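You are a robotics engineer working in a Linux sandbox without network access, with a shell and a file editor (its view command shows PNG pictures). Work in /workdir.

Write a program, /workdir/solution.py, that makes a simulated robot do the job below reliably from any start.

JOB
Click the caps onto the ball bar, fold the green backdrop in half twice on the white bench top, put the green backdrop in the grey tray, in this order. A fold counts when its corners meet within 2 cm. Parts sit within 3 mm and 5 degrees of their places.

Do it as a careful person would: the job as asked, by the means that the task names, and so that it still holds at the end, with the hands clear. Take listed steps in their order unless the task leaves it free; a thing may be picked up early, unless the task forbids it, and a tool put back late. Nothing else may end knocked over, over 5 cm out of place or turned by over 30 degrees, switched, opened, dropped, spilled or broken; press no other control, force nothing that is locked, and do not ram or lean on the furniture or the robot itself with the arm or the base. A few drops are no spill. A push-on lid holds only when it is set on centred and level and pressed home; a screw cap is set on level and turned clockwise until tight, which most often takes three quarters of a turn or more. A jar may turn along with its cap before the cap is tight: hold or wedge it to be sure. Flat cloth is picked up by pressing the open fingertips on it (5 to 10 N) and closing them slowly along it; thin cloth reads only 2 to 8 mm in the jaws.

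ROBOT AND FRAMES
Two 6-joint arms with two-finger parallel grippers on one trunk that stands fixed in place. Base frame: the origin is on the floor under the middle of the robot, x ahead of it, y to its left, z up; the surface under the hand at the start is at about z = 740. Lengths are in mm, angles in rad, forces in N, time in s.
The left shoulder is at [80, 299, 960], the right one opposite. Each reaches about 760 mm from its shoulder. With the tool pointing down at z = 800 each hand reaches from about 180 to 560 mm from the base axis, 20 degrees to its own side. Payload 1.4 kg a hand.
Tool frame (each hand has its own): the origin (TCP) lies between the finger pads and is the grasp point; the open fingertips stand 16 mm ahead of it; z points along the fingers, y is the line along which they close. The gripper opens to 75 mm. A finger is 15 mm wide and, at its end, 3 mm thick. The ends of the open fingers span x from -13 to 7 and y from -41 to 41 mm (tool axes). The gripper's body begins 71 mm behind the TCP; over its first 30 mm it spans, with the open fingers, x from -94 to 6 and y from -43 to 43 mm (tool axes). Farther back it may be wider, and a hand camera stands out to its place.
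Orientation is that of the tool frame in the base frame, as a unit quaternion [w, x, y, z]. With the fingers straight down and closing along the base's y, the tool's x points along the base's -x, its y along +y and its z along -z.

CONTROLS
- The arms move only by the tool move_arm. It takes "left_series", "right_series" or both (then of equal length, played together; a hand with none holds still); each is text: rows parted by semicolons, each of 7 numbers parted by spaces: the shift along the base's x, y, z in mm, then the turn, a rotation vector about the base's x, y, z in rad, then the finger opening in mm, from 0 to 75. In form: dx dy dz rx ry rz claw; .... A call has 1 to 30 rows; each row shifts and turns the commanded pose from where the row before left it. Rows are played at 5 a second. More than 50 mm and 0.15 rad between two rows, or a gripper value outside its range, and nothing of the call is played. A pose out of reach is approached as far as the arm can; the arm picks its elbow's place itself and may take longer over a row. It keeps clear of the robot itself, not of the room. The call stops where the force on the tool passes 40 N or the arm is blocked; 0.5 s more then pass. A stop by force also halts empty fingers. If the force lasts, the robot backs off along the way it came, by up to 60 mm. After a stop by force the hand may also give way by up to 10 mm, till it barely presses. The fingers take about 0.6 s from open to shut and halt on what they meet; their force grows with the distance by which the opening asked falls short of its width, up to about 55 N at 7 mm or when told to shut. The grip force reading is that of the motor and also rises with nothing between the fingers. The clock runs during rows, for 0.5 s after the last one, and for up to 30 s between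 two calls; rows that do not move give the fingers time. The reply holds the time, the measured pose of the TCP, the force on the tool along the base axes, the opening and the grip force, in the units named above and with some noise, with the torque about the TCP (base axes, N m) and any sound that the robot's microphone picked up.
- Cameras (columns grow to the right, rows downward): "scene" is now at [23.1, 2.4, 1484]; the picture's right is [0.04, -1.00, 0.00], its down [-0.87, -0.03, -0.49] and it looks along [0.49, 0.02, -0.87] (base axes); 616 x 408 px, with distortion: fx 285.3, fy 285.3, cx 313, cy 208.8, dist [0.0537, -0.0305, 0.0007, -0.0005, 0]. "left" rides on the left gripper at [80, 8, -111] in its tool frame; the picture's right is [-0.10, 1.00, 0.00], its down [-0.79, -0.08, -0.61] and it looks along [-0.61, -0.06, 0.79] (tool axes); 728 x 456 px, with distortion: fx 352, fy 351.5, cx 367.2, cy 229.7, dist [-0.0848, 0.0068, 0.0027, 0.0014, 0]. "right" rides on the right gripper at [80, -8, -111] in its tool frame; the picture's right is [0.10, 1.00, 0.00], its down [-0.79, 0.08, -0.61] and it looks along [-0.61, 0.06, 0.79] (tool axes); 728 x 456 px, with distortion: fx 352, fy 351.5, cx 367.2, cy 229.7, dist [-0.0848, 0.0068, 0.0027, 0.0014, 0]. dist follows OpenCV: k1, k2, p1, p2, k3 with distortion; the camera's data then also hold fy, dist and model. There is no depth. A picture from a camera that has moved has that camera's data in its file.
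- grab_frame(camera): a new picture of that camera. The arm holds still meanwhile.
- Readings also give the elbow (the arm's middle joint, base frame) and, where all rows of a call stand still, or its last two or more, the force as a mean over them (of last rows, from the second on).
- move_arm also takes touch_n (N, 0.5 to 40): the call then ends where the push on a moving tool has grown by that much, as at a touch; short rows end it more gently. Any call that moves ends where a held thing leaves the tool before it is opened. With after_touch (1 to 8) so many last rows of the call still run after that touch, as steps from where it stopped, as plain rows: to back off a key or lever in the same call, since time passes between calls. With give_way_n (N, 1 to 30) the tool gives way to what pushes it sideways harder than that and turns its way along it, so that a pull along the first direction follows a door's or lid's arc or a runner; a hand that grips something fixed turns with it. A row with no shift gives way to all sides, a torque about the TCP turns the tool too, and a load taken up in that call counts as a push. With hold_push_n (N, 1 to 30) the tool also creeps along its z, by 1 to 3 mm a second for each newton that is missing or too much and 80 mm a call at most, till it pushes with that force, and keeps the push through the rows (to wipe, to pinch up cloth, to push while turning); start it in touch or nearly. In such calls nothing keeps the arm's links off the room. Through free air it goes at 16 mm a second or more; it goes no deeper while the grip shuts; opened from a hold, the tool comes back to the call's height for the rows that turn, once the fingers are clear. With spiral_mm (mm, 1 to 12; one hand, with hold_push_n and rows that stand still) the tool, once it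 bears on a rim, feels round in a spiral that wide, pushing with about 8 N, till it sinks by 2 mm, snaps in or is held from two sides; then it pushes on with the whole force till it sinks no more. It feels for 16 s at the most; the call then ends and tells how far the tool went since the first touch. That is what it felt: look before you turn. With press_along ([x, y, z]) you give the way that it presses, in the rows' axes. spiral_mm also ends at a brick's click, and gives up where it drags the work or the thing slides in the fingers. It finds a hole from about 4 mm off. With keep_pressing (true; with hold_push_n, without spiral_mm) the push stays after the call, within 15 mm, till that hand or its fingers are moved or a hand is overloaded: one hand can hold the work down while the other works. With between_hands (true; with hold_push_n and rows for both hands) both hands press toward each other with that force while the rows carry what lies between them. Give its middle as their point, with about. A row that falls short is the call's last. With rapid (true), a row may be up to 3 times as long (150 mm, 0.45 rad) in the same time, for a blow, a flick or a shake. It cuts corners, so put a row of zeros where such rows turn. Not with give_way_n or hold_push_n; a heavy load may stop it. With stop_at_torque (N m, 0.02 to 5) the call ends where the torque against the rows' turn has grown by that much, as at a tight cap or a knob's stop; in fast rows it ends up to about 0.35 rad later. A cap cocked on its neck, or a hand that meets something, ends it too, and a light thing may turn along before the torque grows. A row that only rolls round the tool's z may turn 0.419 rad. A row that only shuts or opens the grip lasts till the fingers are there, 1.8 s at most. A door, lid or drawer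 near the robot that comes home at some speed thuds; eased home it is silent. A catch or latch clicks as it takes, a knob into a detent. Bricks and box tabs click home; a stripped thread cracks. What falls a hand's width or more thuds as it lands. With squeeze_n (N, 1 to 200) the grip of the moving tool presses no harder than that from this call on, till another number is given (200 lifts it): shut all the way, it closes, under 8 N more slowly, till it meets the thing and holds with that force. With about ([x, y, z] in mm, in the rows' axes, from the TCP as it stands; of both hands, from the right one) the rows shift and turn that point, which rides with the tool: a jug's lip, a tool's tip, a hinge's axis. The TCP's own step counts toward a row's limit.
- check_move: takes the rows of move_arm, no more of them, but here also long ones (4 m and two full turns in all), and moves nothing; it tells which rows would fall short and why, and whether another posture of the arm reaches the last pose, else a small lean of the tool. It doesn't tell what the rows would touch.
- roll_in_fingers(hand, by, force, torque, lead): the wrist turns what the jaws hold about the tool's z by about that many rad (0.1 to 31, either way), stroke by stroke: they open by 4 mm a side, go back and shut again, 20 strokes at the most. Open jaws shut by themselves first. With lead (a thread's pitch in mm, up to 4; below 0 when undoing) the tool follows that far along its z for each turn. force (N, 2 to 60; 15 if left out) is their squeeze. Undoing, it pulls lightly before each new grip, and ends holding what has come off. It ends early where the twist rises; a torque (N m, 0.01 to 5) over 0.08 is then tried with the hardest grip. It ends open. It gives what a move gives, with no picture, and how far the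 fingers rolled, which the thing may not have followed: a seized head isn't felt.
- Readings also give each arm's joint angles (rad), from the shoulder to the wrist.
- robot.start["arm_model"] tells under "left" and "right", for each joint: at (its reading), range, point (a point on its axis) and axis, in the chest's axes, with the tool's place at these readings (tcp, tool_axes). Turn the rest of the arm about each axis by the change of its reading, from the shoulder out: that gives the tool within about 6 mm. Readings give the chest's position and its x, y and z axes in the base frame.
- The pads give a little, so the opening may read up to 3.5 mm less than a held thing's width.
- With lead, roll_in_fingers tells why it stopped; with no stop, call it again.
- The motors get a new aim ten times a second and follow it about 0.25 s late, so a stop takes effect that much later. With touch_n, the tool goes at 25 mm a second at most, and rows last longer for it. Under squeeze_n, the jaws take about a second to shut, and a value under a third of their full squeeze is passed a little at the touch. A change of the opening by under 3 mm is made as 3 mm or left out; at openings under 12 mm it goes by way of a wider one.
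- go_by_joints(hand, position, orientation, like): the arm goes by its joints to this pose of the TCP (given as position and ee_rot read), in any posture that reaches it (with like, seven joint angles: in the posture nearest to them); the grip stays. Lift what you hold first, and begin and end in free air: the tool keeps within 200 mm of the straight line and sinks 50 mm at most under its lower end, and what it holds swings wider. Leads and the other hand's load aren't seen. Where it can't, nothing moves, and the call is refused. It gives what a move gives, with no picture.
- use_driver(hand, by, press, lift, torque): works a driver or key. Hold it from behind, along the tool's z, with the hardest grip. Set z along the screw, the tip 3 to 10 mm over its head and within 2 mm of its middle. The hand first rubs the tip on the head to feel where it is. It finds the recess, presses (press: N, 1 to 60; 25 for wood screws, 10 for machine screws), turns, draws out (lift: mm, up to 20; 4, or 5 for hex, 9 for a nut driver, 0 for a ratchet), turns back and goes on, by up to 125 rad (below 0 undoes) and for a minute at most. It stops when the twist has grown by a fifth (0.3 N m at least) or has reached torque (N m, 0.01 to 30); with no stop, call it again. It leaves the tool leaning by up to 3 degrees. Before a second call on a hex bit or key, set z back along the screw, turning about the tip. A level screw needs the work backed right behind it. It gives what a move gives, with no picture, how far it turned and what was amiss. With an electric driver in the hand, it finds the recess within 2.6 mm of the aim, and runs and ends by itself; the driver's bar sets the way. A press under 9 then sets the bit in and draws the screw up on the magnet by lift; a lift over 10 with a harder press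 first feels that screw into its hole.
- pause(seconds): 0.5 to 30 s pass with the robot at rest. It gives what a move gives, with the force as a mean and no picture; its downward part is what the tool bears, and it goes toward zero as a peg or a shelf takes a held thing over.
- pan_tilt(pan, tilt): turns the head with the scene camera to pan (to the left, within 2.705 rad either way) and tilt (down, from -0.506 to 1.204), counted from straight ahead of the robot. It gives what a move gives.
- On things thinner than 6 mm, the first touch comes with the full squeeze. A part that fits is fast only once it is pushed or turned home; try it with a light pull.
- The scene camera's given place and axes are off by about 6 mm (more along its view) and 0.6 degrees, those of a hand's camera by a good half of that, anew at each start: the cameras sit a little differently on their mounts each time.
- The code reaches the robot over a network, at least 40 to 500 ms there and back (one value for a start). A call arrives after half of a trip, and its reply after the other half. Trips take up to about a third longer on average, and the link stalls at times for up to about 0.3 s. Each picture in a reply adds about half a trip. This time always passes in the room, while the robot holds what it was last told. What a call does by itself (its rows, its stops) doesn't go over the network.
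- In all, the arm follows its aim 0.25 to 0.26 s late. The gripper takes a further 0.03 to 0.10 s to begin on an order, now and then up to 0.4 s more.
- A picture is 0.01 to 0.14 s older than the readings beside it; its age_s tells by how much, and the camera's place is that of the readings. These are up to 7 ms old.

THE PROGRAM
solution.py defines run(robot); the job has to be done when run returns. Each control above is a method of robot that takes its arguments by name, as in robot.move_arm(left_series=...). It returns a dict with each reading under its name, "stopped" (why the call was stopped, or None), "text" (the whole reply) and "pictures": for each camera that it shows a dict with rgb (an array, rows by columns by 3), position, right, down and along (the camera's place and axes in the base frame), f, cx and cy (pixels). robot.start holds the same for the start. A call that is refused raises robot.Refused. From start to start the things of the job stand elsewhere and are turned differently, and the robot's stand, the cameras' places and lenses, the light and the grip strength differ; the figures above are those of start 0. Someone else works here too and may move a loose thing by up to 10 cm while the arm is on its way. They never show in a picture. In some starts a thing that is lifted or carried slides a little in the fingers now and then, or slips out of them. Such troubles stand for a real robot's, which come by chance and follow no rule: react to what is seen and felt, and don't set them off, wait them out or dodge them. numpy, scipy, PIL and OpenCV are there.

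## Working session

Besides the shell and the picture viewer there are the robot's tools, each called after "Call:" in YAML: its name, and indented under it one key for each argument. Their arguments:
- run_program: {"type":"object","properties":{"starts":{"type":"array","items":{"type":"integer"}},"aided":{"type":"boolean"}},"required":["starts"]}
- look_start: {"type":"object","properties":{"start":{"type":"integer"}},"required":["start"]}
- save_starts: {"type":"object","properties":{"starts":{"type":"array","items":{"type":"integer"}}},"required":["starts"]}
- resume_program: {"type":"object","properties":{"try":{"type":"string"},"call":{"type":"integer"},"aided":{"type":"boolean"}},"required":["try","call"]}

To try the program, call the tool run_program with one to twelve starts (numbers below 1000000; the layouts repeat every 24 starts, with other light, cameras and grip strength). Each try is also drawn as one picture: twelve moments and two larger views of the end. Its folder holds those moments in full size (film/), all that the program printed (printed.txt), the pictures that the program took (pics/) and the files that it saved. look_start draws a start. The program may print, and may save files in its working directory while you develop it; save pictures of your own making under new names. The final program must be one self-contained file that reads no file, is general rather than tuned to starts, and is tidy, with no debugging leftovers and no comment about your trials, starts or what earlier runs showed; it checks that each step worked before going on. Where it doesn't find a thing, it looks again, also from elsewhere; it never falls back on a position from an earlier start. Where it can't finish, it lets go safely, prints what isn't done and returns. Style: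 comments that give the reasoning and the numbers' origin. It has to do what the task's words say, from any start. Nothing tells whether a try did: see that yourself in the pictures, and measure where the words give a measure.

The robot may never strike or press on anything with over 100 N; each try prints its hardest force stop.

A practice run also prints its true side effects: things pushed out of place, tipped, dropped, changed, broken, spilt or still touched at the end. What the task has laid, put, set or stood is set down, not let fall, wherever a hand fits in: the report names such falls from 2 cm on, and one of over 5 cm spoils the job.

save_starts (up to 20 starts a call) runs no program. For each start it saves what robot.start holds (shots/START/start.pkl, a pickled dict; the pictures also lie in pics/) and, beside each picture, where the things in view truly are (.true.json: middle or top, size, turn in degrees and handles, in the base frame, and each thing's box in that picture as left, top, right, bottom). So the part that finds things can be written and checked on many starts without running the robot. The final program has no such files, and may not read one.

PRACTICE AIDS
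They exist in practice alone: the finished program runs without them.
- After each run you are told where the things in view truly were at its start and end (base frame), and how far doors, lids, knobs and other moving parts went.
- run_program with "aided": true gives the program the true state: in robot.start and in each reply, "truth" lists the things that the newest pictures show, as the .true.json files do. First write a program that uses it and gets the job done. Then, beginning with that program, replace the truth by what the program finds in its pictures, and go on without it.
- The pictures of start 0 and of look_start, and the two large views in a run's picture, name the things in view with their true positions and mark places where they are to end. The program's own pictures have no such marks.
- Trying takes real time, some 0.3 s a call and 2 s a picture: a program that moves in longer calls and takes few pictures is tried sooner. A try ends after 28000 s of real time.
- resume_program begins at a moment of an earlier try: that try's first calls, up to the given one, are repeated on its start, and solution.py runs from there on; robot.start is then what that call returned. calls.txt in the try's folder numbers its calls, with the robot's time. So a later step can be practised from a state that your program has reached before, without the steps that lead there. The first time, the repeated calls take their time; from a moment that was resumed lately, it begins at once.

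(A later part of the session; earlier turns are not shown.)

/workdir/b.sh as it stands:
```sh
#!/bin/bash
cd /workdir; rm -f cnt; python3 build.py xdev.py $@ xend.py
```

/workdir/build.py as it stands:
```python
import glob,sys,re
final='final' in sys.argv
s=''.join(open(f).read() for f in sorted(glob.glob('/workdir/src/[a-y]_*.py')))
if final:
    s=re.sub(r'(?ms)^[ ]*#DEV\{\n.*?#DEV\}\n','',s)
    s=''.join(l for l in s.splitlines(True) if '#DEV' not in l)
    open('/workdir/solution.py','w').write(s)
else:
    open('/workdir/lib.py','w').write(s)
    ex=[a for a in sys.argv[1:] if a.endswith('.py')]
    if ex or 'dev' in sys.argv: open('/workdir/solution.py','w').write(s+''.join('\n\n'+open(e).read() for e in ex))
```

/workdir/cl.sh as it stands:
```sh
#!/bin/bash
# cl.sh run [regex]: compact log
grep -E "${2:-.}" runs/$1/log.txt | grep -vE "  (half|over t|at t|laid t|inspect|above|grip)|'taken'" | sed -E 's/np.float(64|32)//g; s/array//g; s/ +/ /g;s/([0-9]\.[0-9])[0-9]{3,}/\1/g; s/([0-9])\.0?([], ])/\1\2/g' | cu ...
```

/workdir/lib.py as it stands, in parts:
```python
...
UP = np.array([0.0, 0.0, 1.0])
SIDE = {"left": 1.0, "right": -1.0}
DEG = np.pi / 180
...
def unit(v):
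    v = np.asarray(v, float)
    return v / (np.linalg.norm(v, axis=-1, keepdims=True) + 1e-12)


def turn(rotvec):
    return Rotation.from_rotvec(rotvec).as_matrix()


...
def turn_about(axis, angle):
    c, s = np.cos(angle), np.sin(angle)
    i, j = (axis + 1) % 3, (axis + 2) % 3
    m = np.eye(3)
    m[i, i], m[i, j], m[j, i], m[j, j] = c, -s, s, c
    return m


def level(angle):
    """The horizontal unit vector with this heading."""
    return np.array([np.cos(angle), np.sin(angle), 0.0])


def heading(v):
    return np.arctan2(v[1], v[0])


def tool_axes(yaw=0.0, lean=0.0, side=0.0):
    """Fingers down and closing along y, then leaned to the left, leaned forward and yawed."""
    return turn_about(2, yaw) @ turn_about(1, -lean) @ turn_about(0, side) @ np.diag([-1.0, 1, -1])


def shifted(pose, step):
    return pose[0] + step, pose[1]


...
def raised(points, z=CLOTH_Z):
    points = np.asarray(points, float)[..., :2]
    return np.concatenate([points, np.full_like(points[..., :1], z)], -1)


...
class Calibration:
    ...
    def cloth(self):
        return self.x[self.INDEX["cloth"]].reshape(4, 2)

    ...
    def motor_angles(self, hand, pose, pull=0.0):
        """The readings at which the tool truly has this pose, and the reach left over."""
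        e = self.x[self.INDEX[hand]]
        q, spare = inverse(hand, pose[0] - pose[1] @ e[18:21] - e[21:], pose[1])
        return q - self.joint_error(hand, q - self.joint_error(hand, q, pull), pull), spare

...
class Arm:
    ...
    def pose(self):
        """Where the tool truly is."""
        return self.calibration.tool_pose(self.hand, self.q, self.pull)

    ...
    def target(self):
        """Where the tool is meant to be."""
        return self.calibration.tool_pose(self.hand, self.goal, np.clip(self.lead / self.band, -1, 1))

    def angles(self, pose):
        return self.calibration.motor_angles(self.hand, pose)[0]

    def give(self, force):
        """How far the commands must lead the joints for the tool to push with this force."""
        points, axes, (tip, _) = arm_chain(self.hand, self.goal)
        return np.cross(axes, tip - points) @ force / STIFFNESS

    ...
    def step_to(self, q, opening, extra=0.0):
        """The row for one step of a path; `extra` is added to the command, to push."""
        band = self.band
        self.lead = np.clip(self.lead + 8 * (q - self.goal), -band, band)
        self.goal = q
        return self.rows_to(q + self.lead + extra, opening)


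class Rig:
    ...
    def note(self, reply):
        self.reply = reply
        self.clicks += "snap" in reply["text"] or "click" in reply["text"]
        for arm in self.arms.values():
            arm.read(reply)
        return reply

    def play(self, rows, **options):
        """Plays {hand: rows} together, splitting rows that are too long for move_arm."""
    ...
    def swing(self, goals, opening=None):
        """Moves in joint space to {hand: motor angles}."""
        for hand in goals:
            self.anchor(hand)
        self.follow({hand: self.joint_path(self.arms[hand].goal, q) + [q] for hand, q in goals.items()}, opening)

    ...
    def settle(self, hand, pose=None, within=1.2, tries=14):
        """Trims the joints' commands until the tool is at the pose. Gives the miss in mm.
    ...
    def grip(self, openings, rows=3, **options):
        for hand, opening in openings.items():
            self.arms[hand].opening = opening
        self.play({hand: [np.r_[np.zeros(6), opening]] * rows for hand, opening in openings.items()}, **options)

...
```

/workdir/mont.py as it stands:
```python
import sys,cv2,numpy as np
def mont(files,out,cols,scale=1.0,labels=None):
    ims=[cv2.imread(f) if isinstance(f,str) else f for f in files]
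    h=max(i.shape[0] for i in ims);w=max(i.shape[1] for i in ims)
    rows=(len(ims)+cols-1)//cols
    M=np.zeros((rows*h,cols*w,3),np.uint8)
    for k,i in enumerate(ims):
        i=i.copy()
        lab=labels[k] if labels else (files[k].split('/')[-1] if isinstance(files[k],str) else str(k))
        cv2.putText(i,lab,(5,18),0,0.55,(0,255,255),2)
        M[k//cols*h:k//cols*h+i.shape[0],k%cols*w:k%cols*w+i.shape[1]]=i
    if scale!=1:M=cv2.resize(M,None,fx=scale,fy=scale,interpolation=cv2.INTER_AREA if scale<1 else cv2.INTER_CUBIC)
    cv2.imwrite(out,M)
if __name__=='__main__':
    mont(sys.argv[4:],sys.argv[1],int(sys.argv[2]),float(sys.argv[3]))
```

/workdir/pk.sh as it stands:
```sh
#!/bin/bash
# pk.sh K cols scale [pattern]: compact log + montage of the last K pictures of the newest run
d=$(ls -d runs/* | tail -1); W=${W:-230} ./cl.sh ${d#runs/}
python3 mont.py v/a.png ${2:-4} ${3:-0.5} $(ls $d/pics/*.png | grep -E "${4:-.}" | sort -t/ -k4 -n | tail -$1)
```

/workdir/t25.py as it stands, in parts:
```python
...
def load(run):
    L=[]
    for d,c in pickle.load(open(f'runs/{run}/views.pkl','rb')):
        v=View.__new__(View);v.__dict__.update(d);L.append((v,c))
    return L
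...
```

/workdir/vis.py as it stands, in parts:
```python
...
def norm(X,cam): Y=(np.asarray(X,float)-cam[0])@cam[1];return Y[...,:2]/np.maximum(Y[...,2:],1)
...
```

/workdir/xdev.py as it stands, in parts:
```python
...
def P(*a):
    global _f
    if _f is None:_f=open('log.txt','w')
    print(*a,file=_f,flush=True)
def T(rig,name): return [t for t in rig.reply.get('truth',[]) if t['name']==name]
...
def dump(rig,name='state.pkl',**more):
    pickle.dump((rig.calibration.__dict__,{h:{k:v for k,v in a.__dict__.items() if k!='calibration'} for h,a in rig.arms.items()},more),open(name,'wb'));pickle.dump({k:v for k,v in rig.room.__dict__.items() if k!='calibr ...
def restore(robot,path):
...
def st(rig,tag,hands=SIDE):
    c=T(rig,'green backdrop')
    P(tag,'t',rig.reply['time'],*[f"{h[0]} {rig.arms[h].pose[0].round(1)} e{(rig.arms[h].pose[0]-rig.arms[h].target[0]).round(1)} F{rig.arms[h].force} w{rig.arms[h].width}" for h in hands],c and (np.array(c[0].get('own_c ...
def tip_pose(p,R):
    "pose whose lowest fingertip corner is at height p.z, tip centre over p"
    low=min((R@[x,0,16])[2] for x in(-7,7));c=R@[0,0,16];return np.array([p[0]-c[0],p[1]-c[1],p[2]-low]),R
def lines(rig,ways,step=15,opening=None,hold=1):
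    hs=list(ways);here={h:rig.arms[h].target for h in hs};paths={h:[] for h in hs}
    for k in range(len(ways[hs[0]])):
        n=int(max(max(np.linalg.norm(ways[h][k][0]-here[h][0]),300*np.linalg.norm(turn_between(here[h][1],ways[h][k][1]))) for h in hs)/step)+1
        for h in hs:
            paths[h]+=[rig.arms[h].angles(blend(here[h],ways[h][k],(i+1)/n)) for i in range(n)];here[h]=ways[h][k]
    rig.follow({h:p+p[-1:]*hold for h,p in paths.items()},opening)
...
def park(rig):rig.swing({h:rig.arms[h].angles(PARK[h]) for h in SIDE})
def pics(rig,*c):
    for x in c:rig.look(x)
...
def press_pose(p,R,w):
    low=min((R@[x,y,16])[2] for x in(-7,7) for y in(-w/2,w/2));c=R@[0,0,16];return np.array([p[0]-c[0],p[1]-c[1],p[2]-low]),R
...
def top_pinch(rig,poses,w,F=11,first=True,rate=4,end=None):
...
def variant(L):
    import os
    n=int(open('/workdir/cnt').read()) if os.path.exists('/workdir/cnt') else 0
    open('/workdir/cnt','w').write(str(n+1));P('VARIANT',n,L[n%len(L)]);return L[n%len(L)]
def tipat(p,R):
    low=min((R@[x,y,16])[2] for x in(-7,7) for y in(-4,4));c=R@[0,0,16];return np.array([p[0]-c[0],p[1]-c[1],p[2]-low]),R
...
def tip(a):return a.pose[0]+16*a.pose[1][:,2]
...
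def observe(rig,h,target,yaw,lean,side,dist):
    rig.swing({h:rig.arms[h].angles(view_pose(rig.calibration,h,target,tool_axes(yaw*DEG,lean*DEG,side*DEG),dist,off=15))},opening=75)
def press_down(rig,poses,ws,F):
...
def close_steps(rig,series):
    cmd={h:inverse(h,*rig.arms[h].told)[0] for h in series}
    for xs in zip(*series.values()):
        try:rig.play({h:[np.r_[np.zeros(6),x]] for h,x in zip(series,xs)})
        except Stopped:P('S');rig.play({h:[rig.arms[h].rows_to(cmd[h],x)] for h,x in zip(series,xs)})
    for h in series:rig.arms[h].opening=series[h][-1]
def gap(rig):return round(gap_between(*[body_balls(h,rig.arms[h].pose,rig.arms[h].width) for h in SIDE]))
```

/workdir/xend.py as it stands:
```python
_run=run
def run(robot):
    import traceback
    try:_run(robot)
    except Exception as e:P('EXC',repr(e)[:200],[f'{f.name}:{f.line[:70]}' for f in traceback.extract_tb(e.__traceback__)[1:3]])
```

```bash
cd /workdir; grep -n " 185.0 s" runs/099_start0/calls.txt
cat > x54.py <<'EOF'
def drape2(rig,N,u,v,yaw,h=190,t0=120,ex=2):
    r=rig.arms['right'];l=rig.arms['left'];cal=rig.calibration
    tn,tm=tip(r),tip(l)
    span=(tm-tn)@u+ex;Rn=tool_axes(yaw+np.pi,-36*DEG);Rm=tool_axes(yaw,21*DEG)
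    def at(t,z,sn=45,sm=-35,s=0):
        return {'right':tipat(raised(tn+(t-(tn-N)@v)*v+s*u,741+z),turn(sn*DEG*u)@Rn),'left':tipat(raised(tn+(t-(tn-N)@v)*v+(span+s)*u,741+z+5),turn(sm*DEG*u)@Rm)}
    def go(*W,step=15):lines(rig,{h:[w[h] for w in W] for h in SIDE},step=step)
    def ln(t):
        rig.note(robot.pause(seconds=.5));C=cloth(rig)@np.array([u,v,UP]).T;n=tip(r)@np.array([u,v,UP]).T
        P(t,'N-rel u',(C-n)[:,0].round(),'v',(C-n)[:,1].round(),'z',(C-n)[:,2].round(),'span',((tip(l)-tip(r))@np.array([u,v,UP]).T).round(),r.width,l.width)
    robot=rig.robot
    go(at(0,30,25,-15),at(t0,h,s=-15),step=14);ln('top');pics(rig,'right')
    go(at(t0-10,h-15,s=-12),at(t0-100,h-45),step=10);ln('ramp')
    go(at(t0-100-h+75,28,28,-35,20),at(t0-100-h+53,6,25,-35,20));ln('down');pics(rig,'left','right')
    rig.grip({'right':14,'left':22},rows=1)
    lines(rig,{'right':[shifted(r.target,-28*u+3*UP),shifted(r.target,-30*u+60*UP)],'left':[shifted(l.target,-5*v+20*UP),shifted(l.target,70*UP)]},step=8);ln('up');pics(rig,'right')
    C=cloth(rig)[:,:2];P('WORST',np.linalg.norm(C-C[:,None],axis=2).max().round())
def run(robot):
    deep,wm,F,dm=variant([(28,50,12,142)]);wi=30
    rig=restore(robot,'/workdir/runs/099_start0/state.pkl');cal=rig.calibration;globals().update(rig.more)
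    r=rig.arms['right'];l=rig.arms['left'];Rn=tool_axes(yaw+np.pi,-36*DEG)
    def at(s,t,z,w,Rt=Rt):
        c=Rt@[7,w/2,16];low=(Rt@[-7,w/2+3,16])[2];q=N+s*u+t*v-c;q[2]=740+z-low;return q,Rt
    lines(rig,{'right':[at(deep,-2,0,wi)]},step=3);pics(rig,'right');st(rig,'in',['right'])
    ws=[26,22,18,14,0,0,0]
    try:rig.play({'right':[r.step_to(r.angles(at(deep,-2+(wi-max(k,2))*.15,0,max(k-2,2))),k) for k in ws]})
    except Stopped:rig.grip({'right':0},rows=1)
    st(rig,'clamp',['right']);pics(rig,'right')
    tn=tip(r);R2=turn(28*DEG*u)@Rn
    lines(rig,{'right':[(tn+4*UP-16*R2[:,2],R2)]},step=10);st(rig,'tilt',['right'])
    P(T(rig,'green backdrop')[0]['corners'])
    pm=press_pose(N+dm*u,tool_axes(yaw,21*DEG),wm)
    rig.swing({'left':l.angles(shifted(pm,np.array([30,100,60])))},opening=wm);lines(rig,{'left':[shifted(pm,25*UP)]});P('gap',gap(rig))
    dump(rig,'clamped.pkl',u=u,v=v,N=N,yaw=yaw)
    press_down(rig,{'left':pm},{'left':wm},F);pics(rig,'left')
    close_steps(rig,{'left':list(np.linspace(wm,15,5)[1:])+[0]});st(rig,'shut');pics(rig,'left')
    dump(rig,'held.pkl',u=u,v=v,N=N,yaw=yaw);drape2(rig,N,u,v,yaw)
    park(rig);pics(rig,'scene');dump(rig)
EOF
./b.sh x54.py
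```

```text
119:119 185.0 s move_arm
```

Call:
resume_program:
  try: "099_start0"
  call: 119
  aided: true

```text
start 0: the program ran to its end; ended at 244 s after 33 calls; force stops 0; side effects: none; picture: runs/102_start0/film.png
truly, at the start (base frame, mm): sphere cap middle [653.0, 451.0, 759.0], turned -31.0 degrees; sphere cap middle [361.0, 394.0, 759.0], turned 169.0 degrees; sphere cap middle [281.0, 362.0, 759.0], turned -144.0 degrees; sphere cap middle [476.0, 379.0, 759.0], turned 149.0 degrees; green backdrop middle [440.0, 44.0, 741.0], its own corners [[278.0, 225.0, 741.0], [296.0, -154.0, 741.0], [604.0, -137.0, 741.0], [582.0, 241.0, 742.0]], 98% lying open; white bench top top [498.0, -295.0, 740.0], turned -90.0 degrees; tray top [412.0, -342.0, 744.0], turned -90.0 degrees; ball bar middle [383.0, 290.0, 771.0], turned -90.0 degrees; grey tray middle [412.0, -342.0, 752.0], turned -90.0 degrees
truly, at the end (base frame, mm): sphere cap middle [653.0, 451.0, 759.0], turned -31.0 degrees; sphere cap middle [361.0, 394.0, 759.0], turned 169.0 degrees; sphere cap middle [281.0, 362.0, 759.0], turned -144.0 degrees; sphere cap middle [476.0, 379.0, 759.0], turned 149.0 degrees; green backdrop middle [511.0, -4.0, 748.0], its own corners [[416.0, 100.0, 741.0], [456.0, 81.0, 741.0], [501.0, 59.0, 741.0], [573.0, 125.0, 741.0]], 33% lying open; white bench top top [498.0, -295.0, 740.0], turned -90.0 degrees; tray top [412.0, -342.0, 744.0], turned -90.0 degrees; hexagon post middle [351.0, -546.0, 776.0], turned -90.0 degrees; hexagon post middle [409.0, -546.0, 776.0], turned -90.0 degrees; hexagon post middle [351.0, -604.0, 776.0], turned -90.0 degrees; hexagon post middle [467.0, -546.0, 776.0], turned -90.0 degrees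; grey tray middle [412.0, -342.0, 752.0], turned -90.0 degrees; ball bar middle [383.0, 290.0, 771.0], turned -90.0 degrees; hexagon post middle [409.0, -604.0, 776.0], turned -90.0 degrees; post holder middle [438.0, -575.0, 747.0], turned -90.0 degrees; hexagon post middle [467.0, -604.0, 776.0], turned -90.0 degrees
```

```bash
cd /workdir; ./pk.sh 9 3 0.55
```

```text
VARIANT 0 (28, 50, 12, 142)
in t 188.3 r [405.2 86.9 763.2] e[-10.7 12.3 1.9] F[-12.2 -3.9 10.1] w30.3 ([[426, 235, 741], [335, -83, 742], [342, -84, 741], [434, 233, 741]], 775, 0.47)
clamp t 190.4 r [415 76.3 762.2] e[ 1.8 11.3 5.4] F[ 1.3 5.9 -0.7] w1.7 ([[426, 234, 741], [336, -81, 742], [342, -83, 741], [434, 232, 741]], 779, 0.47)
tilt t 193.1 r [413.3 75.2 767.3] e[0.7 0.8 3.1] F[ 2.3 6.3 -2.4] w1.7 ([[425, 233, 741], [336, -81, 742], [342, -83, 741], [434, 232, 741]], 783, 0.47)
[[575, 220, 754], [425, 233, 741], [336, -81, 742], [472, -149, 752]]
gap 31
press left [-2.51 1.22 -1.94] [-0.06 0.61 -0.04] 18.6
shut t 213.3 l [531.1 30.9 758.2] e[-2 1 -2.8] F[-5.6 1.9 17.1] w6.5 r [413.4 74.3 767.1] e[ 0.8 -0.1 2.9] F[ 1.3 3.1 -1.6] w1.7 ([[453, 230, 741], [356, -84, 742], [362, -85, 741], [461, 227, 741]], 785, 0.43)
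top N-rel u [-30 18 66 76] v [ 13 -24 -33 30] z [-158 -174 -191 -191] span [119 1 5] 1.7 2.4
ramp N-rel u [-33 15 65 84] v [ 26 25 22 129] z [-143 -142 -143 -143] span [121 3 8] 1.7 2.4
down N-rel u [-30 12 60 114] v [154 146 136 215] z [-10 -10 -10 -10] span [124 2 8] 1.7 2.4
up N-rel u [ -5 39 88 140] v [153 145 136 219] z [-70 -70 -70 -70] span [152 1 11] 13.6 22.4
WORST 159.0
```

View /workdir/v/a.png

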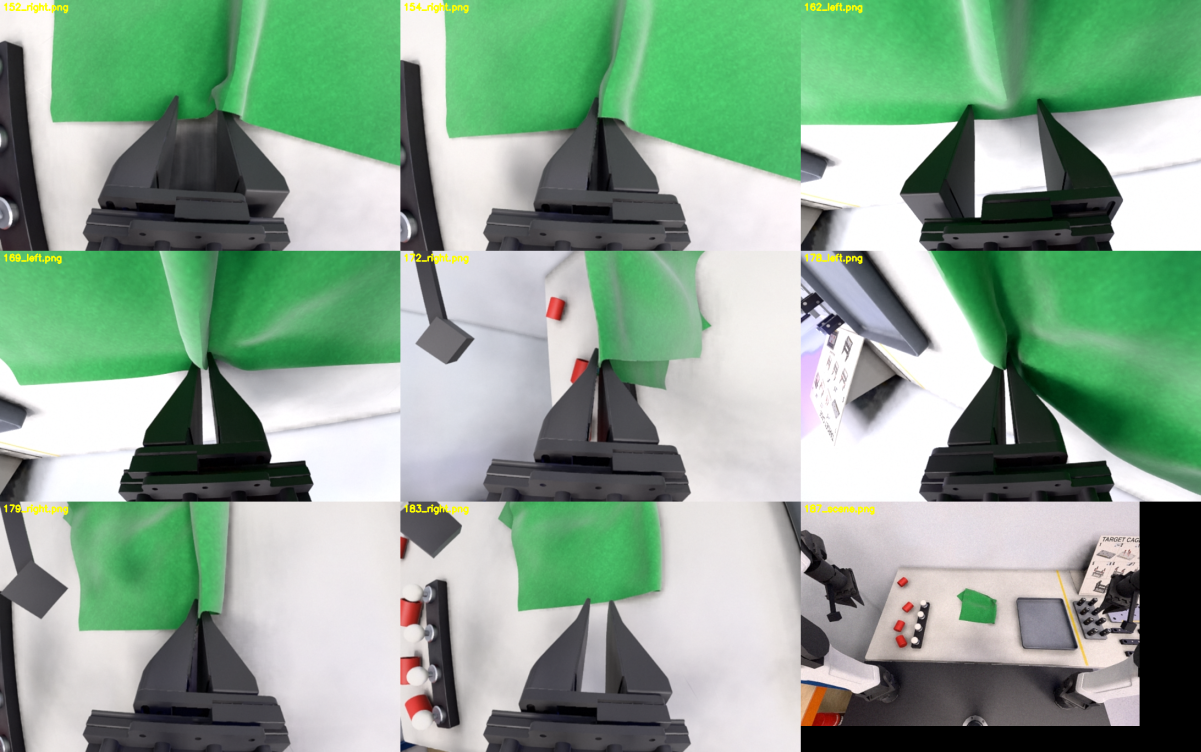

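```bash
cd /workdir
cat > x55.py <<'EOF'
import os
def run(robot):
    w=40;L=308;psi=-15*DEG
    def R(h,lean,yaw=0):return turn_about(2,yaw)@turn_about(1,-lean*DEG)@tool_axes(-SIDE[h]*np.pi/2)
    if robot.start['time']<100:
        rig=restore(robot,'/workdir/runs/017_start0/state.pkl');cal=rig.calibration
        C=cloth(rig);u=unit(C[2]+C[3]-C[0]-C[1]);u[2]=0;v=np.cross(UP,u);yaw=heading(u)
        g={h:raised(C[0 if h=='left' else 1]+(L/2+2)*u-SIDE[h]*v*14) for h in SIDE}
        top_pinch(rig,{h:press_pose(g[h],R(h,0,yaw),w) for h in SIDE},w);dump(rig,'pinched.pkl')
    else:rig=restore(robot,'/workdir/runs/103_start0/pinched.pkl');cal=rig.calibration
    tl,xn,path=variant([(-30,380,0),(-30,360,1),(-15,360,2)])
    span=np.linalg.norm(rig.arms['left'].pose[0]-rig.arms['right'].pose[0])-2
    u=level(psi);v=np.cross(UP,u);end=np.array([xn,50,741.])+(154-15)*u;log=[]
    def at(s,z,least=tl):
        out={}
        for h in SIDE:
            for lean in np.arange(least,40,2):
                p=tip_pose(end+s*u+SIDE[h]*span/2*v+z*UP,R(h,lean,psi))
                if cal.motor_angles(h,p)[1]>16:break
            out[h]=p;log.append(int(lean))
        return out
    def go(*W,step=20):lines(rig,{h:[w[h] for w in W] for h in SIDE},step=step)
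    def ln(t):C=cloth(rig);P(t,'top sticks out',(C[3]-C[0])@u,(C[2]-C[1])@u,'v',(C[3]-C[0])@v,(C[2]-C[1])@v,'z',C[:,2],T(rig,'green backdrop')[0]['top_z'],log);log.clear()
    lines(rig,{h:[shifted(rig.arms[h].target,30*UP)] for h in SIDE})
    go(at(-L/2,L/2,0),at(-L/2-30,L/2+10,tl/2));rig.note(robot.pause(seconds=1));ln('hang')
    if path==0:go(at(-L/2-20,L/2),at(-L/2+55,L/2-45),step=10)
    if path==1:go(at(-L/2-25,L/2-4),at(-L/2+55,L/2-35),step=20)
    if path==2:go(at(-L/2-25,L/2-4),at(-L/2+55,L/2-65),step=6)
    ln('ramp');go(at(-60,60),at(-25,28));ln('low')
    go(at(0,10),step=10);ln('down')
    rig.grip({h:30 for h in SIDE},rows=1)
    go(at(3,40,0),at(0,90,0));ln('up')
    park(rig);ln('end');P(cloth(rig));dump(rig)
EOF
./b.sh x55.py
```

```text
(no output)
```

Call:
resume_program:
  try: "017_start0"
  call: 55
  aided: true

```text
start 0: the program ran to its end; ended at 128 s after 15 calls; force stops 0; side effects: bd cloth is still touched; picture: runs/103_start0/film.png
truly, at the start (base frame, mm): sphere cap middle [653.0, 451.0, 759.0], turned -31.0 degrees; sphere cap middle [361.0, 394.0, 759.0], turned 169.0 degrees; sphere cap middle [281.0, 362.0, 759.0], turned -144.0 degrees; sphere cap middle [476.0, 379.0, 759.0], turned 149.0 degrees; green backdrop middle [440.0, 44.0, 741.0], its own corners [[278.0, 225.0, 741.0], [296.0, -154.0, 741.0], [604.0, -137.0, 741.0], [582.0, 241.0, 742.0]], 98% lying open; white bench top top [498.0, -295.0, 740.0], turned -90.0 degrees; tray top [412.0, -342.0, 744.0], turned -90.0 degrees; ball bar middle [383.0, 290.0, 771.0], turned -90.0 degrees; grey tray middle [412.0, -342.0, 752.0], turned -90.0 degrees
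truly, at the end (base frame, mm): sphere cap middle [653.0, 451.0, 759.0], turned -31.0 degrees; sphere cap middle [361.0, 394.0, 759.0], turned 169.0 degrees; sphere cap middle [281.0, 362.0, 759.0], turned -144.0 degrees; sphere cap middle [476.0, 379.0, 759.0], turned 149.0 degrees; green backdrop middle [364.0, 60.0, 805.0], its own corners [[404.0, 246.0, 741.0], [307.0, -126.0, 741.0], [310.0, -122.0, 741.0], [438.0, 219.0, 748.0]], 21% lying open; white bench top top [498.0, -295.0, 740.0], turned -90.0 degrees; ball bar middle [383.0, 290.0, 771.0], turned -90.0 degrees; grey tray middle [412.0, -342.0, 752.0], turned -90.0 degrees; hexagon post middle [351.0, -546.0, 776.0], turned -90.0 degrees
```

```bash
cd /workdir; ./cl.sh 103_start0 "top|EXC|REPLY"; grep -n " 113.4 s" runs/103_start0/calls.txt; tail -1 runs/103_start0/calls.txt
```

```text
hang top sticks out 11 25.3 v -6.3 5.7 z [769 761 758 784] 913 [0, 0, -15, -15]
 REPLY 128 ['right hand out of reach, approached as far as the arm can: row 13 (row 13: joint 4 at its end (1 is at the shoulder); short by 10 mm and 0 rad)']
EXC Stopped('a pose was out of reach') ['run:if path==0:go(at(-L/2-20,L/2),at(-L/2+55,L/2-45),step=10)', 'go:def go(*W,step=20):lines(rig,{h:[w[h] for w in W] for h in SIDE},step=']
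70 128.0 s move_arm
```

```bash
cd /workdir; cat x33.py; W=260 ./cl.sh 071_start0; python3 mont.py v/a.png 3 0.55 $(ls runs/071_start0/pics/*.png | sort -t/ -k4 -n | tail -9)
```

```text
def run(robot):
    bite,H=variant([(43,240)])
    rig=restore(robot,'/workdir/runs/066_start0/state.pkl');cal=rig.calibration
    C=cloth(rig);r=rig.arms['right'];l=rig.arms['left'];v=unit(C[0]+C[3]-C[1]-C[2]);v[2]=0;u=np.cross(v,UP);yaw=heading(u)
    Cc=raised((C[1]+C[2])/2);B=Cc-153*u
    def Rs(k,m=0):return {'right':tool_axes(yaw+15*k*DEG,(0+15*k+5*m)*DEG,25*k*DEG),'left':tool_axes(yaw-(40-10*k)*DEG,(45+5*k+12*m)*DEG)}
    R=Rs(0)
    g=edge_pinches(rig,{'right':(Cc-10*u,v,R['right'])},bite,F=11,pic=False);pics(rig,'right')
    t0={'right':raised(g['right'][0]+16*g['right'][1][:,2])}
    lines(rig,{'right':[tipat(t0['right']+5*UP,tool_axes(yaw+10*DEG,0*DEG,20*DEG))]})
    g=edge_pinches(rig,{'left':(B+10*u,R['left'][:,1],R['left'])},bite,F=11,pic=False);pics(rig,'left')
    P('gap',gap_between(*[body_balls(h,rig.arms[h].pose,4) for h in SIDE]))
    t0['left']=raised(g['left'][0]+16*g['left'][1][:,2]);P(t0,Cc,B)
    def at(dy,z,k,m=0):R=Rs(k,m);return {h:tipat(t0[h]+dy*v+z*UP,R[h]) for h in SIDE}
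    def go(*W,step=20):
        lines(rig,{h:[w[h] for w in W] for h in SIDE},step=step);P('gap',gap_between(*[body_balls(h,rig.arms[h].pose,4) for h in SIDE]))
    go(at(0,40,1));st(rig,'lift');pics(rig,'right','left')
    go(at(0,120,1),at(0,H,1,1),step=25);st(rig,'high')
    go(at(0,160,1,.5));st(rig,'turn');pics(rig,'right','left')
    C=cloth(rig);D=(C[0]+C[3])/2;dy=(D-t0['right'])@v-40;P('dy',dy,'dx',(D-Cc)@u)
    go(at(dy-120,130,1),at(dy-30,40,1),at(dy,10,1),step=12);st(rig,'down');pics(rig,'right','left');dump(rig,t0=t0,v=v,u=u,dy=dy)
    rig.grip({h:40 for h in SIDE},rows=1);st(rig,'open');pics(rig,'right','left')
    go(at(dy+70,6,1),at(dy+70,90,1),step=12);st(rig,'up');pics(rig,'right','left')
    park(rig);rig.note(robot.pause(seconds=.5));st(rig,'end',[]);pics(rig,'scene');dump(rig,'end.pkl')
VARIANT 0 (43, 240)
press right [-1.82 -1.35 2.62] tilt -0.2 14.8
shut right inner moved -4.8 w 5.4 34.4
press left [-3.64 -1.15 0.99] tilt -0.3 14.0
shut left inner moved -8.5 w 1.7 55.2
gap 32.0
{'right': ([ 463.63, -136.59, 741 ]), 'left': ([ 357.07, -147.15, 741 ])} [ 474 -177.5 741 ] [ 321.01 -178.89 741 ]
gap 43.6
lift t 168.8 l [ 344.5 -136.7 786.3] e[-2.5 3 -8.1] F[ 4.2 -6.1 -4.1] w1.7 r [ 455.2 -142.3 789.1] e[-5.6 0.7 -8.4] F[ 8.4 1.3 -1.7] w5.1 ([[470, 202, 741], [468, -132, 778], [469, -133, 780], [471, 199, 743]], 793, 0.46)
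gap 62.8
high t 171.7 l [ 344.6 -141.8 992.4] e[-1.3 -1.4 -1.2] F[ 0.5 1.4 -3.7] w1.7 r [ 460.7 -141.7 992.7] e[ 0.1 1.4 -4.6] F[-2.6 0.5 -5 ] w4.1 ([[480, 40, 741], [472, -130, 987], [473, -131, 989], [481, 37, 743]], 1001, 0.25)
gap 54.9
turn t 173.4 l [ 342.4 -138.5 914.1] e[-2.1 2.1 -2.9] F[-1.6 -1.5 2.4] w1.7 r [ 456.3 -141.5 916.2] e[-4.1 1.2 -3.7] F[-0.1 0.6 2.9] w4.1 ([[480, 28, 741], [469, -131, 908], [470, -132, 909], [481, 25, 743]], 922, 0.26)
dy 122.9 dx 8.3
gap 46.9
down t 178 l [342.7 -16.3 767.5] e[-1.9 2.3 -0.1] F[-0.7 -2.3 3.9] w1.7 r [459.1 -21.4 771.2] e[-2.1 1.2 1.8] F[-9.3 -5 1.9] w4.1 ([[474, 40, 741], [472, -12, 759], [473, -13, 760], [475, 37, 743]], 773, 0.27)
open t 179.7 l [342.4 -16.1 766.4] e[-2.2 2.4 -1.2] F[ 0.2 -1 3.2] w39.8 r [458.9 -19.3 774.2] e[-2.4 3.3 4.7] F[-0.6 0.5 1.3] w40.1 ([[479, 34, 741], [481, -12, 750], [482, -16, 752], [479, 31, 743]], 767, 0.26)
gap 51.8
up t 183.5 l [344.7 50.6 847.8] e[ 0.2 -0.4 1.7] F[-1.3 -0.8 -4.1] w39.8 r [459.9 47.4 837.3] e[-1.2 -0.1 -9.9] F[-0.9 0.2 -3.4] w40.1 ([[481, 100, 741], [488, 58, 753], [487, 58, 755], [481, 97, 743]], 766, 0.26)
end t 189.6 ([[481, 100, 741], [488, 58, 753], [487, 58, 755], [481, 97, 743]], 766, 0.26)
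```

View /workdir/v/a.png

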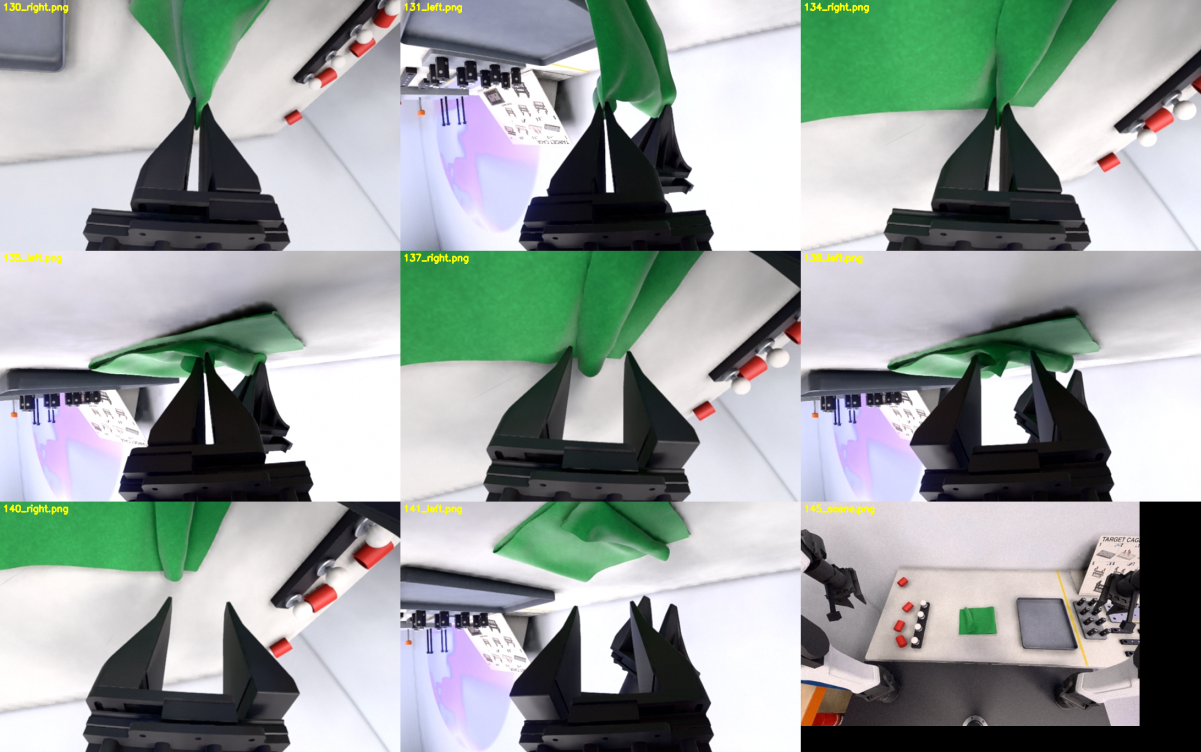

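```bash
cd /workdir; grep -E " (178.0|179.7) s" runs/071_start0/calls.txt; awk '$2>177 && $2<180' runs/071_start0/calls.txt
cat > x56.py <<'EOF'
def unroll(rig,h,pin,d,R,tilt=4,F=5,w=70):
    "closed fingers press at pin; the finger on the side d sweeps away"
    a=rig.arms[h];R=turn(-tilt*DEG*np.cross(UP,d))@R
    def at(x,z=0):
        s=-np.sign(R[:,1]@d);c=R@[0,s*x/2,16];low=min((R@[k,s*(x/2+3),16])[2] for k in(-7,7));return np.array([pin[0]-c[0],pin[1]-c[1],pin[2]+z-low]),R
    lines(rig,{h:[at(4,45),at(4,20),at(4,8)]},opening=4,step=12);rig.settle(h,at(4,8),within=2,tries=2)
    rows=[a.step_to(a.angles(at(4,z)),4) for z in(4,0)];e=a.give(-F*UP)
    rig.play({h:rows+[a.step_to(a.goal,4,e*t) for t in(.5,1,1)]});dz=a.pose[0][2]-at(4)[0][2];P('pin',a.pose[0]-at(4)[0],a.force);pics(rig,h)
    for part in(np.arange(12,w/2,4),np.arange(w/2,w+1,4)):
        rig.play({h:[a.step_to(a.angles(at(x,dz)),x,e) for x in part]});P('pin moved',a.pose[0]-at(a.width,dz)[0],a.width,cloth(rig));pics(rig,h)
    lines(rig,{h:[at(w,15),at(w,60)]})
def run(robot):
    back,tilt=variant([(28,4)])
    rig=restore(robot,'/workdir/runs/071_start0/state.pkl');cal=rig.calibration;globals().update(rig.more)
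    r=rig.arms['right'];l=rig.arms['left'];tr,tl=tip(r),tip(l)
    rig.grip({h:26 for h in SIDE},rows=1)
    lines(rig,{h:[shifted(rig.arms[h].target,-45*rig.arms[h].target[1][:,2])] for h in SIDE});P('released',cloth(rig));pics(rig,'right')
    lines(rig,{'left':[shifted(l.target,np.array([0,150,80.]))]})
    unroll(rig,'right',raised(tr-back*v-8*u,746),v,tool_axes(heading(u),10*DEG),tilt);P('done',cloth(rig),T(rig,'green backdrop')[0]['top_z']);pics(rig,'right')
    unroll(rig,'right',raised(tr-back*v-105*u,746),v,tool_axes(heading(u),10*DEG),tilt);P('done',cloth(rig),T(rig,'green backdrop')[0]['top_z'])
    observe(rig,'right',tr-60*u,20,30,0,260);pics(rig,'right')
EOF
./b.sh x56.py
```

```text
103 178.0 s move_arm
106 179.7 s move_arm
107 179.7 s grab_frame
103 178.0 s move_arm
104 178.1 s grab_frame
105 178.2 s grab_frame
106 179.7 s move_arm
107 179.7 s grab_frame
108 179.8 s grab_frame
```

Call:
resume_program:
  try: "071_start0"
  call: 105
  aided: true

```text
start 0: the program ran to its end; ended at 213 s after 25 calls; force stops 0; side effects: none; picture: runs/104_start0/film.png
truly, at the start (base frame, mm): sphere cap middle [653.0, 451.0, 759.0], turned -31.0 degrees; sphere cap middle [361.0, 394.0, 759.0], turned 169.0 degrees; sphere cap middle [281.0, 362.0, 759.0], turned -144.0 degrees; sphere cap middle [476.0, 379.0, 759.0], turned 149.0 degrees; green backdrop middle [440.0, 44.0, 741.0], its own corners [[278.0, 225.0, 741.0], [296.0, -154.0, 741.0], [604.0, -137.0, 741.0], [582.0, 241.0, 742.0]], 98% lying open; white bench top top [498.0, -295.0, 740.0], turned -90.0 degrees; tray top [412.0, -342.0, 744.0], turned -90.0 degrees; ball bar middle [383.0, 290.0, 771.0], turned -90.0 degrees; grey tray middle [412.0, -342.0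, 752.0], turned -90.0 degrees
truly, at the end (base frame, mm): sphere cap middle [653.0, 451.0, 759.0], turned -31.0 degrees; sphere cap middle [361.0, 394.0, 759.0], turned 169.0 degrees; sphere cap middle [476.0, 379.0, 759.0], turned 149.0 degrees; green backdrop middle [401.0, -69.0, 744.0], its own corners [[477.0, 21.0, 741.0], [470.0, 14.0, 756.0], [471.0, 26.0, 753.0], [477.0, 18.0, 742.0]], 26% lying open; tray top [412.0, -342.0, 744.0], turned -90.0 degrees; ball bar middle [383.0, 290.0, 771.0], turned -90.0 degrees; grey tray middle [412.0, -342.0, 752.0], turned -90.0 degrees
```

```bash
cd /workdir; ./pk.sh 9 3 0.55
```

```text
VARIANT 0 (28, 4)
released [[477 35 741]
 [478 -13 750]
 [479 -18 752]
 [477 33 743]]
pin [-0.76 0.03 0.57] [ 1.2 1.2 10.4]
pin moved [ 1.1 -7.3 0.25] 32.3 [[481 27 741]
 [478 -5 753]
 [479 -6 754]
 [481 24 743]]
pin moved [ 1.72 -13.66 -1.04] 67 [[481 21 741]
 [471 17 748]
 [474 29 746]
 [481 18 743]]
done [[480 22 741]
 [472 14 757]
 [474 28 751]
 [481 19 742]] 770.0
pin [ 0.12 -0.3 1.83] [-1.8 -2.1 10.5]
pin moved [ 1.36 -8.03 -1.67] 32.3 [[479 22 741]
 [470 11 760]
 [474 14 765]
 [479 20 743]]
pin moved [ 0.68 -13.14 -2.67] 64.6 [[476 21 741]
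 [469 13 756]
 [470 26 753]
 [477 18 742]]
done [[477 21 741]
 [470 14 756]
 [471 26 753]
 [477 18 742]] 779.0
```

View /workdir/v/a.png

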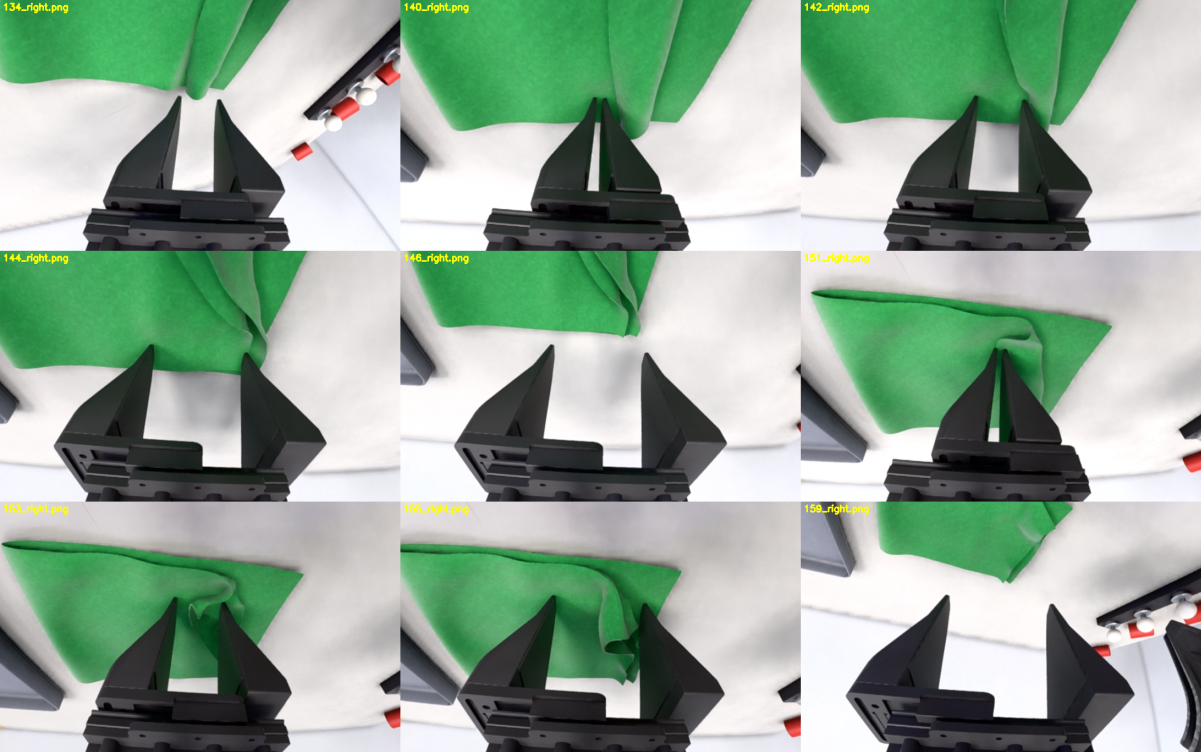

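```bash
cd /workdir; ls shots | tr '\n' ' '; cat > t38.py <<'EOF'
import json,glob,numpy as np
for s in range(24):
    th={}
    for f in glob.glob(f'shots/{s}/pics/*.true.json'):
        for t in json.load(open(f))['things']:th.setdefault(t['name'],t)
    if not th:continue
    c=np.array(th['green backdrop']['own_corners']);b=th['ball bar'];t=th.get('grey tray',{})
    u=c[2]+c[3]-c[0]-c[1]
    print(s,'bar',[int(x) for x in b['centre'][:2]],'cloth',c.mean(0)[:2].astype(int),int(np.degrees(np.arctan2(u[1],u[0]))),'top',int(th['green backdrop']['top_z']),'tray',[int(x) for x in t.get('centre',[0,0])[:2]],t.get('yaw'))
EOF
python3 t38.py
```

```text
0 1 10 11 12 13 14 15 16 17 18 19 2 20 21 22 23 3 4 5 6 7 8 9 0 bar [383, 290] cloth [440  43] 3 top 752 tray [412, -342] -90.0
1 bar [433, 290] cloth [478  12] 7 top 752 tray [464, -370] -88.0
2 bar [483, 340] cloth [492  81] 8 top 752 tray [0, 0] None
3 bar [433, 390] cloth [440 134] 2 top 752 tray [536, -239] -91.0
4 bar [483, 290] cloth [551  36] 4 top 752 tray [0, 0] None
5 bar [383, 290] cloth [439  29] 12 top 752 tray [0, 0] None
6 bar [383, 290] cloth [433  22] 7 top 752 tray [404, -333] -86.0
7 bar [483, 290] cloth [534  25] 2 top 752 tray [0, 0] None
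8 bar [533, 190] cloth [544 -51] 5 top 752 tray [0, 0] None
9 bar [433, 340] cloth [524  83] 9 top 752 tray [0, 0] None
10 bar [383, 290] cloth [444  20] 4 top 752 tray [0, 0] None
11 bar [533, 240] cloth [582  -9] 7 top 752 tray [0, 0] None
12 bar [433, 340] cloth [441  64] 3 top 752 tray [0, 0] None
13 bar [483, 290] cloth [499  42] 2 top 752 tray [487, -348] -90.0
14 bar [483, 340] cloth [552  62] 9 top 752 tray [507, -312] -95.0
15 bar [483, 290] cloth [533  33] 3 top 752 tray [0, 0] None
16 bar [483, 340] cloth [504  83] 3 top 752 tray [0, 0] None
17 bar [383, 340] cloth [438  60] 6 top 752 tray [390, -287] -96.0
18 bar [483, 390] cloth [543 104] 5 top 752 tray [0, 0] None
19 bar [433, 290] cloth [486  22] 14 top 752 tray [0, 0] None
20 bar [433, 290] cloth [529  21] 7 top 752 tray [0, 0] None
21 bar [483, 340] cloth [548  81] 0 top 752 tray [0, 0] None
22 bar [483, 290] cloth [540  38] 2 top 752 tray [0, 0] None
23 bar [483, 290] cloth [485  36] 8 top 752 tray [0, 0] None
```

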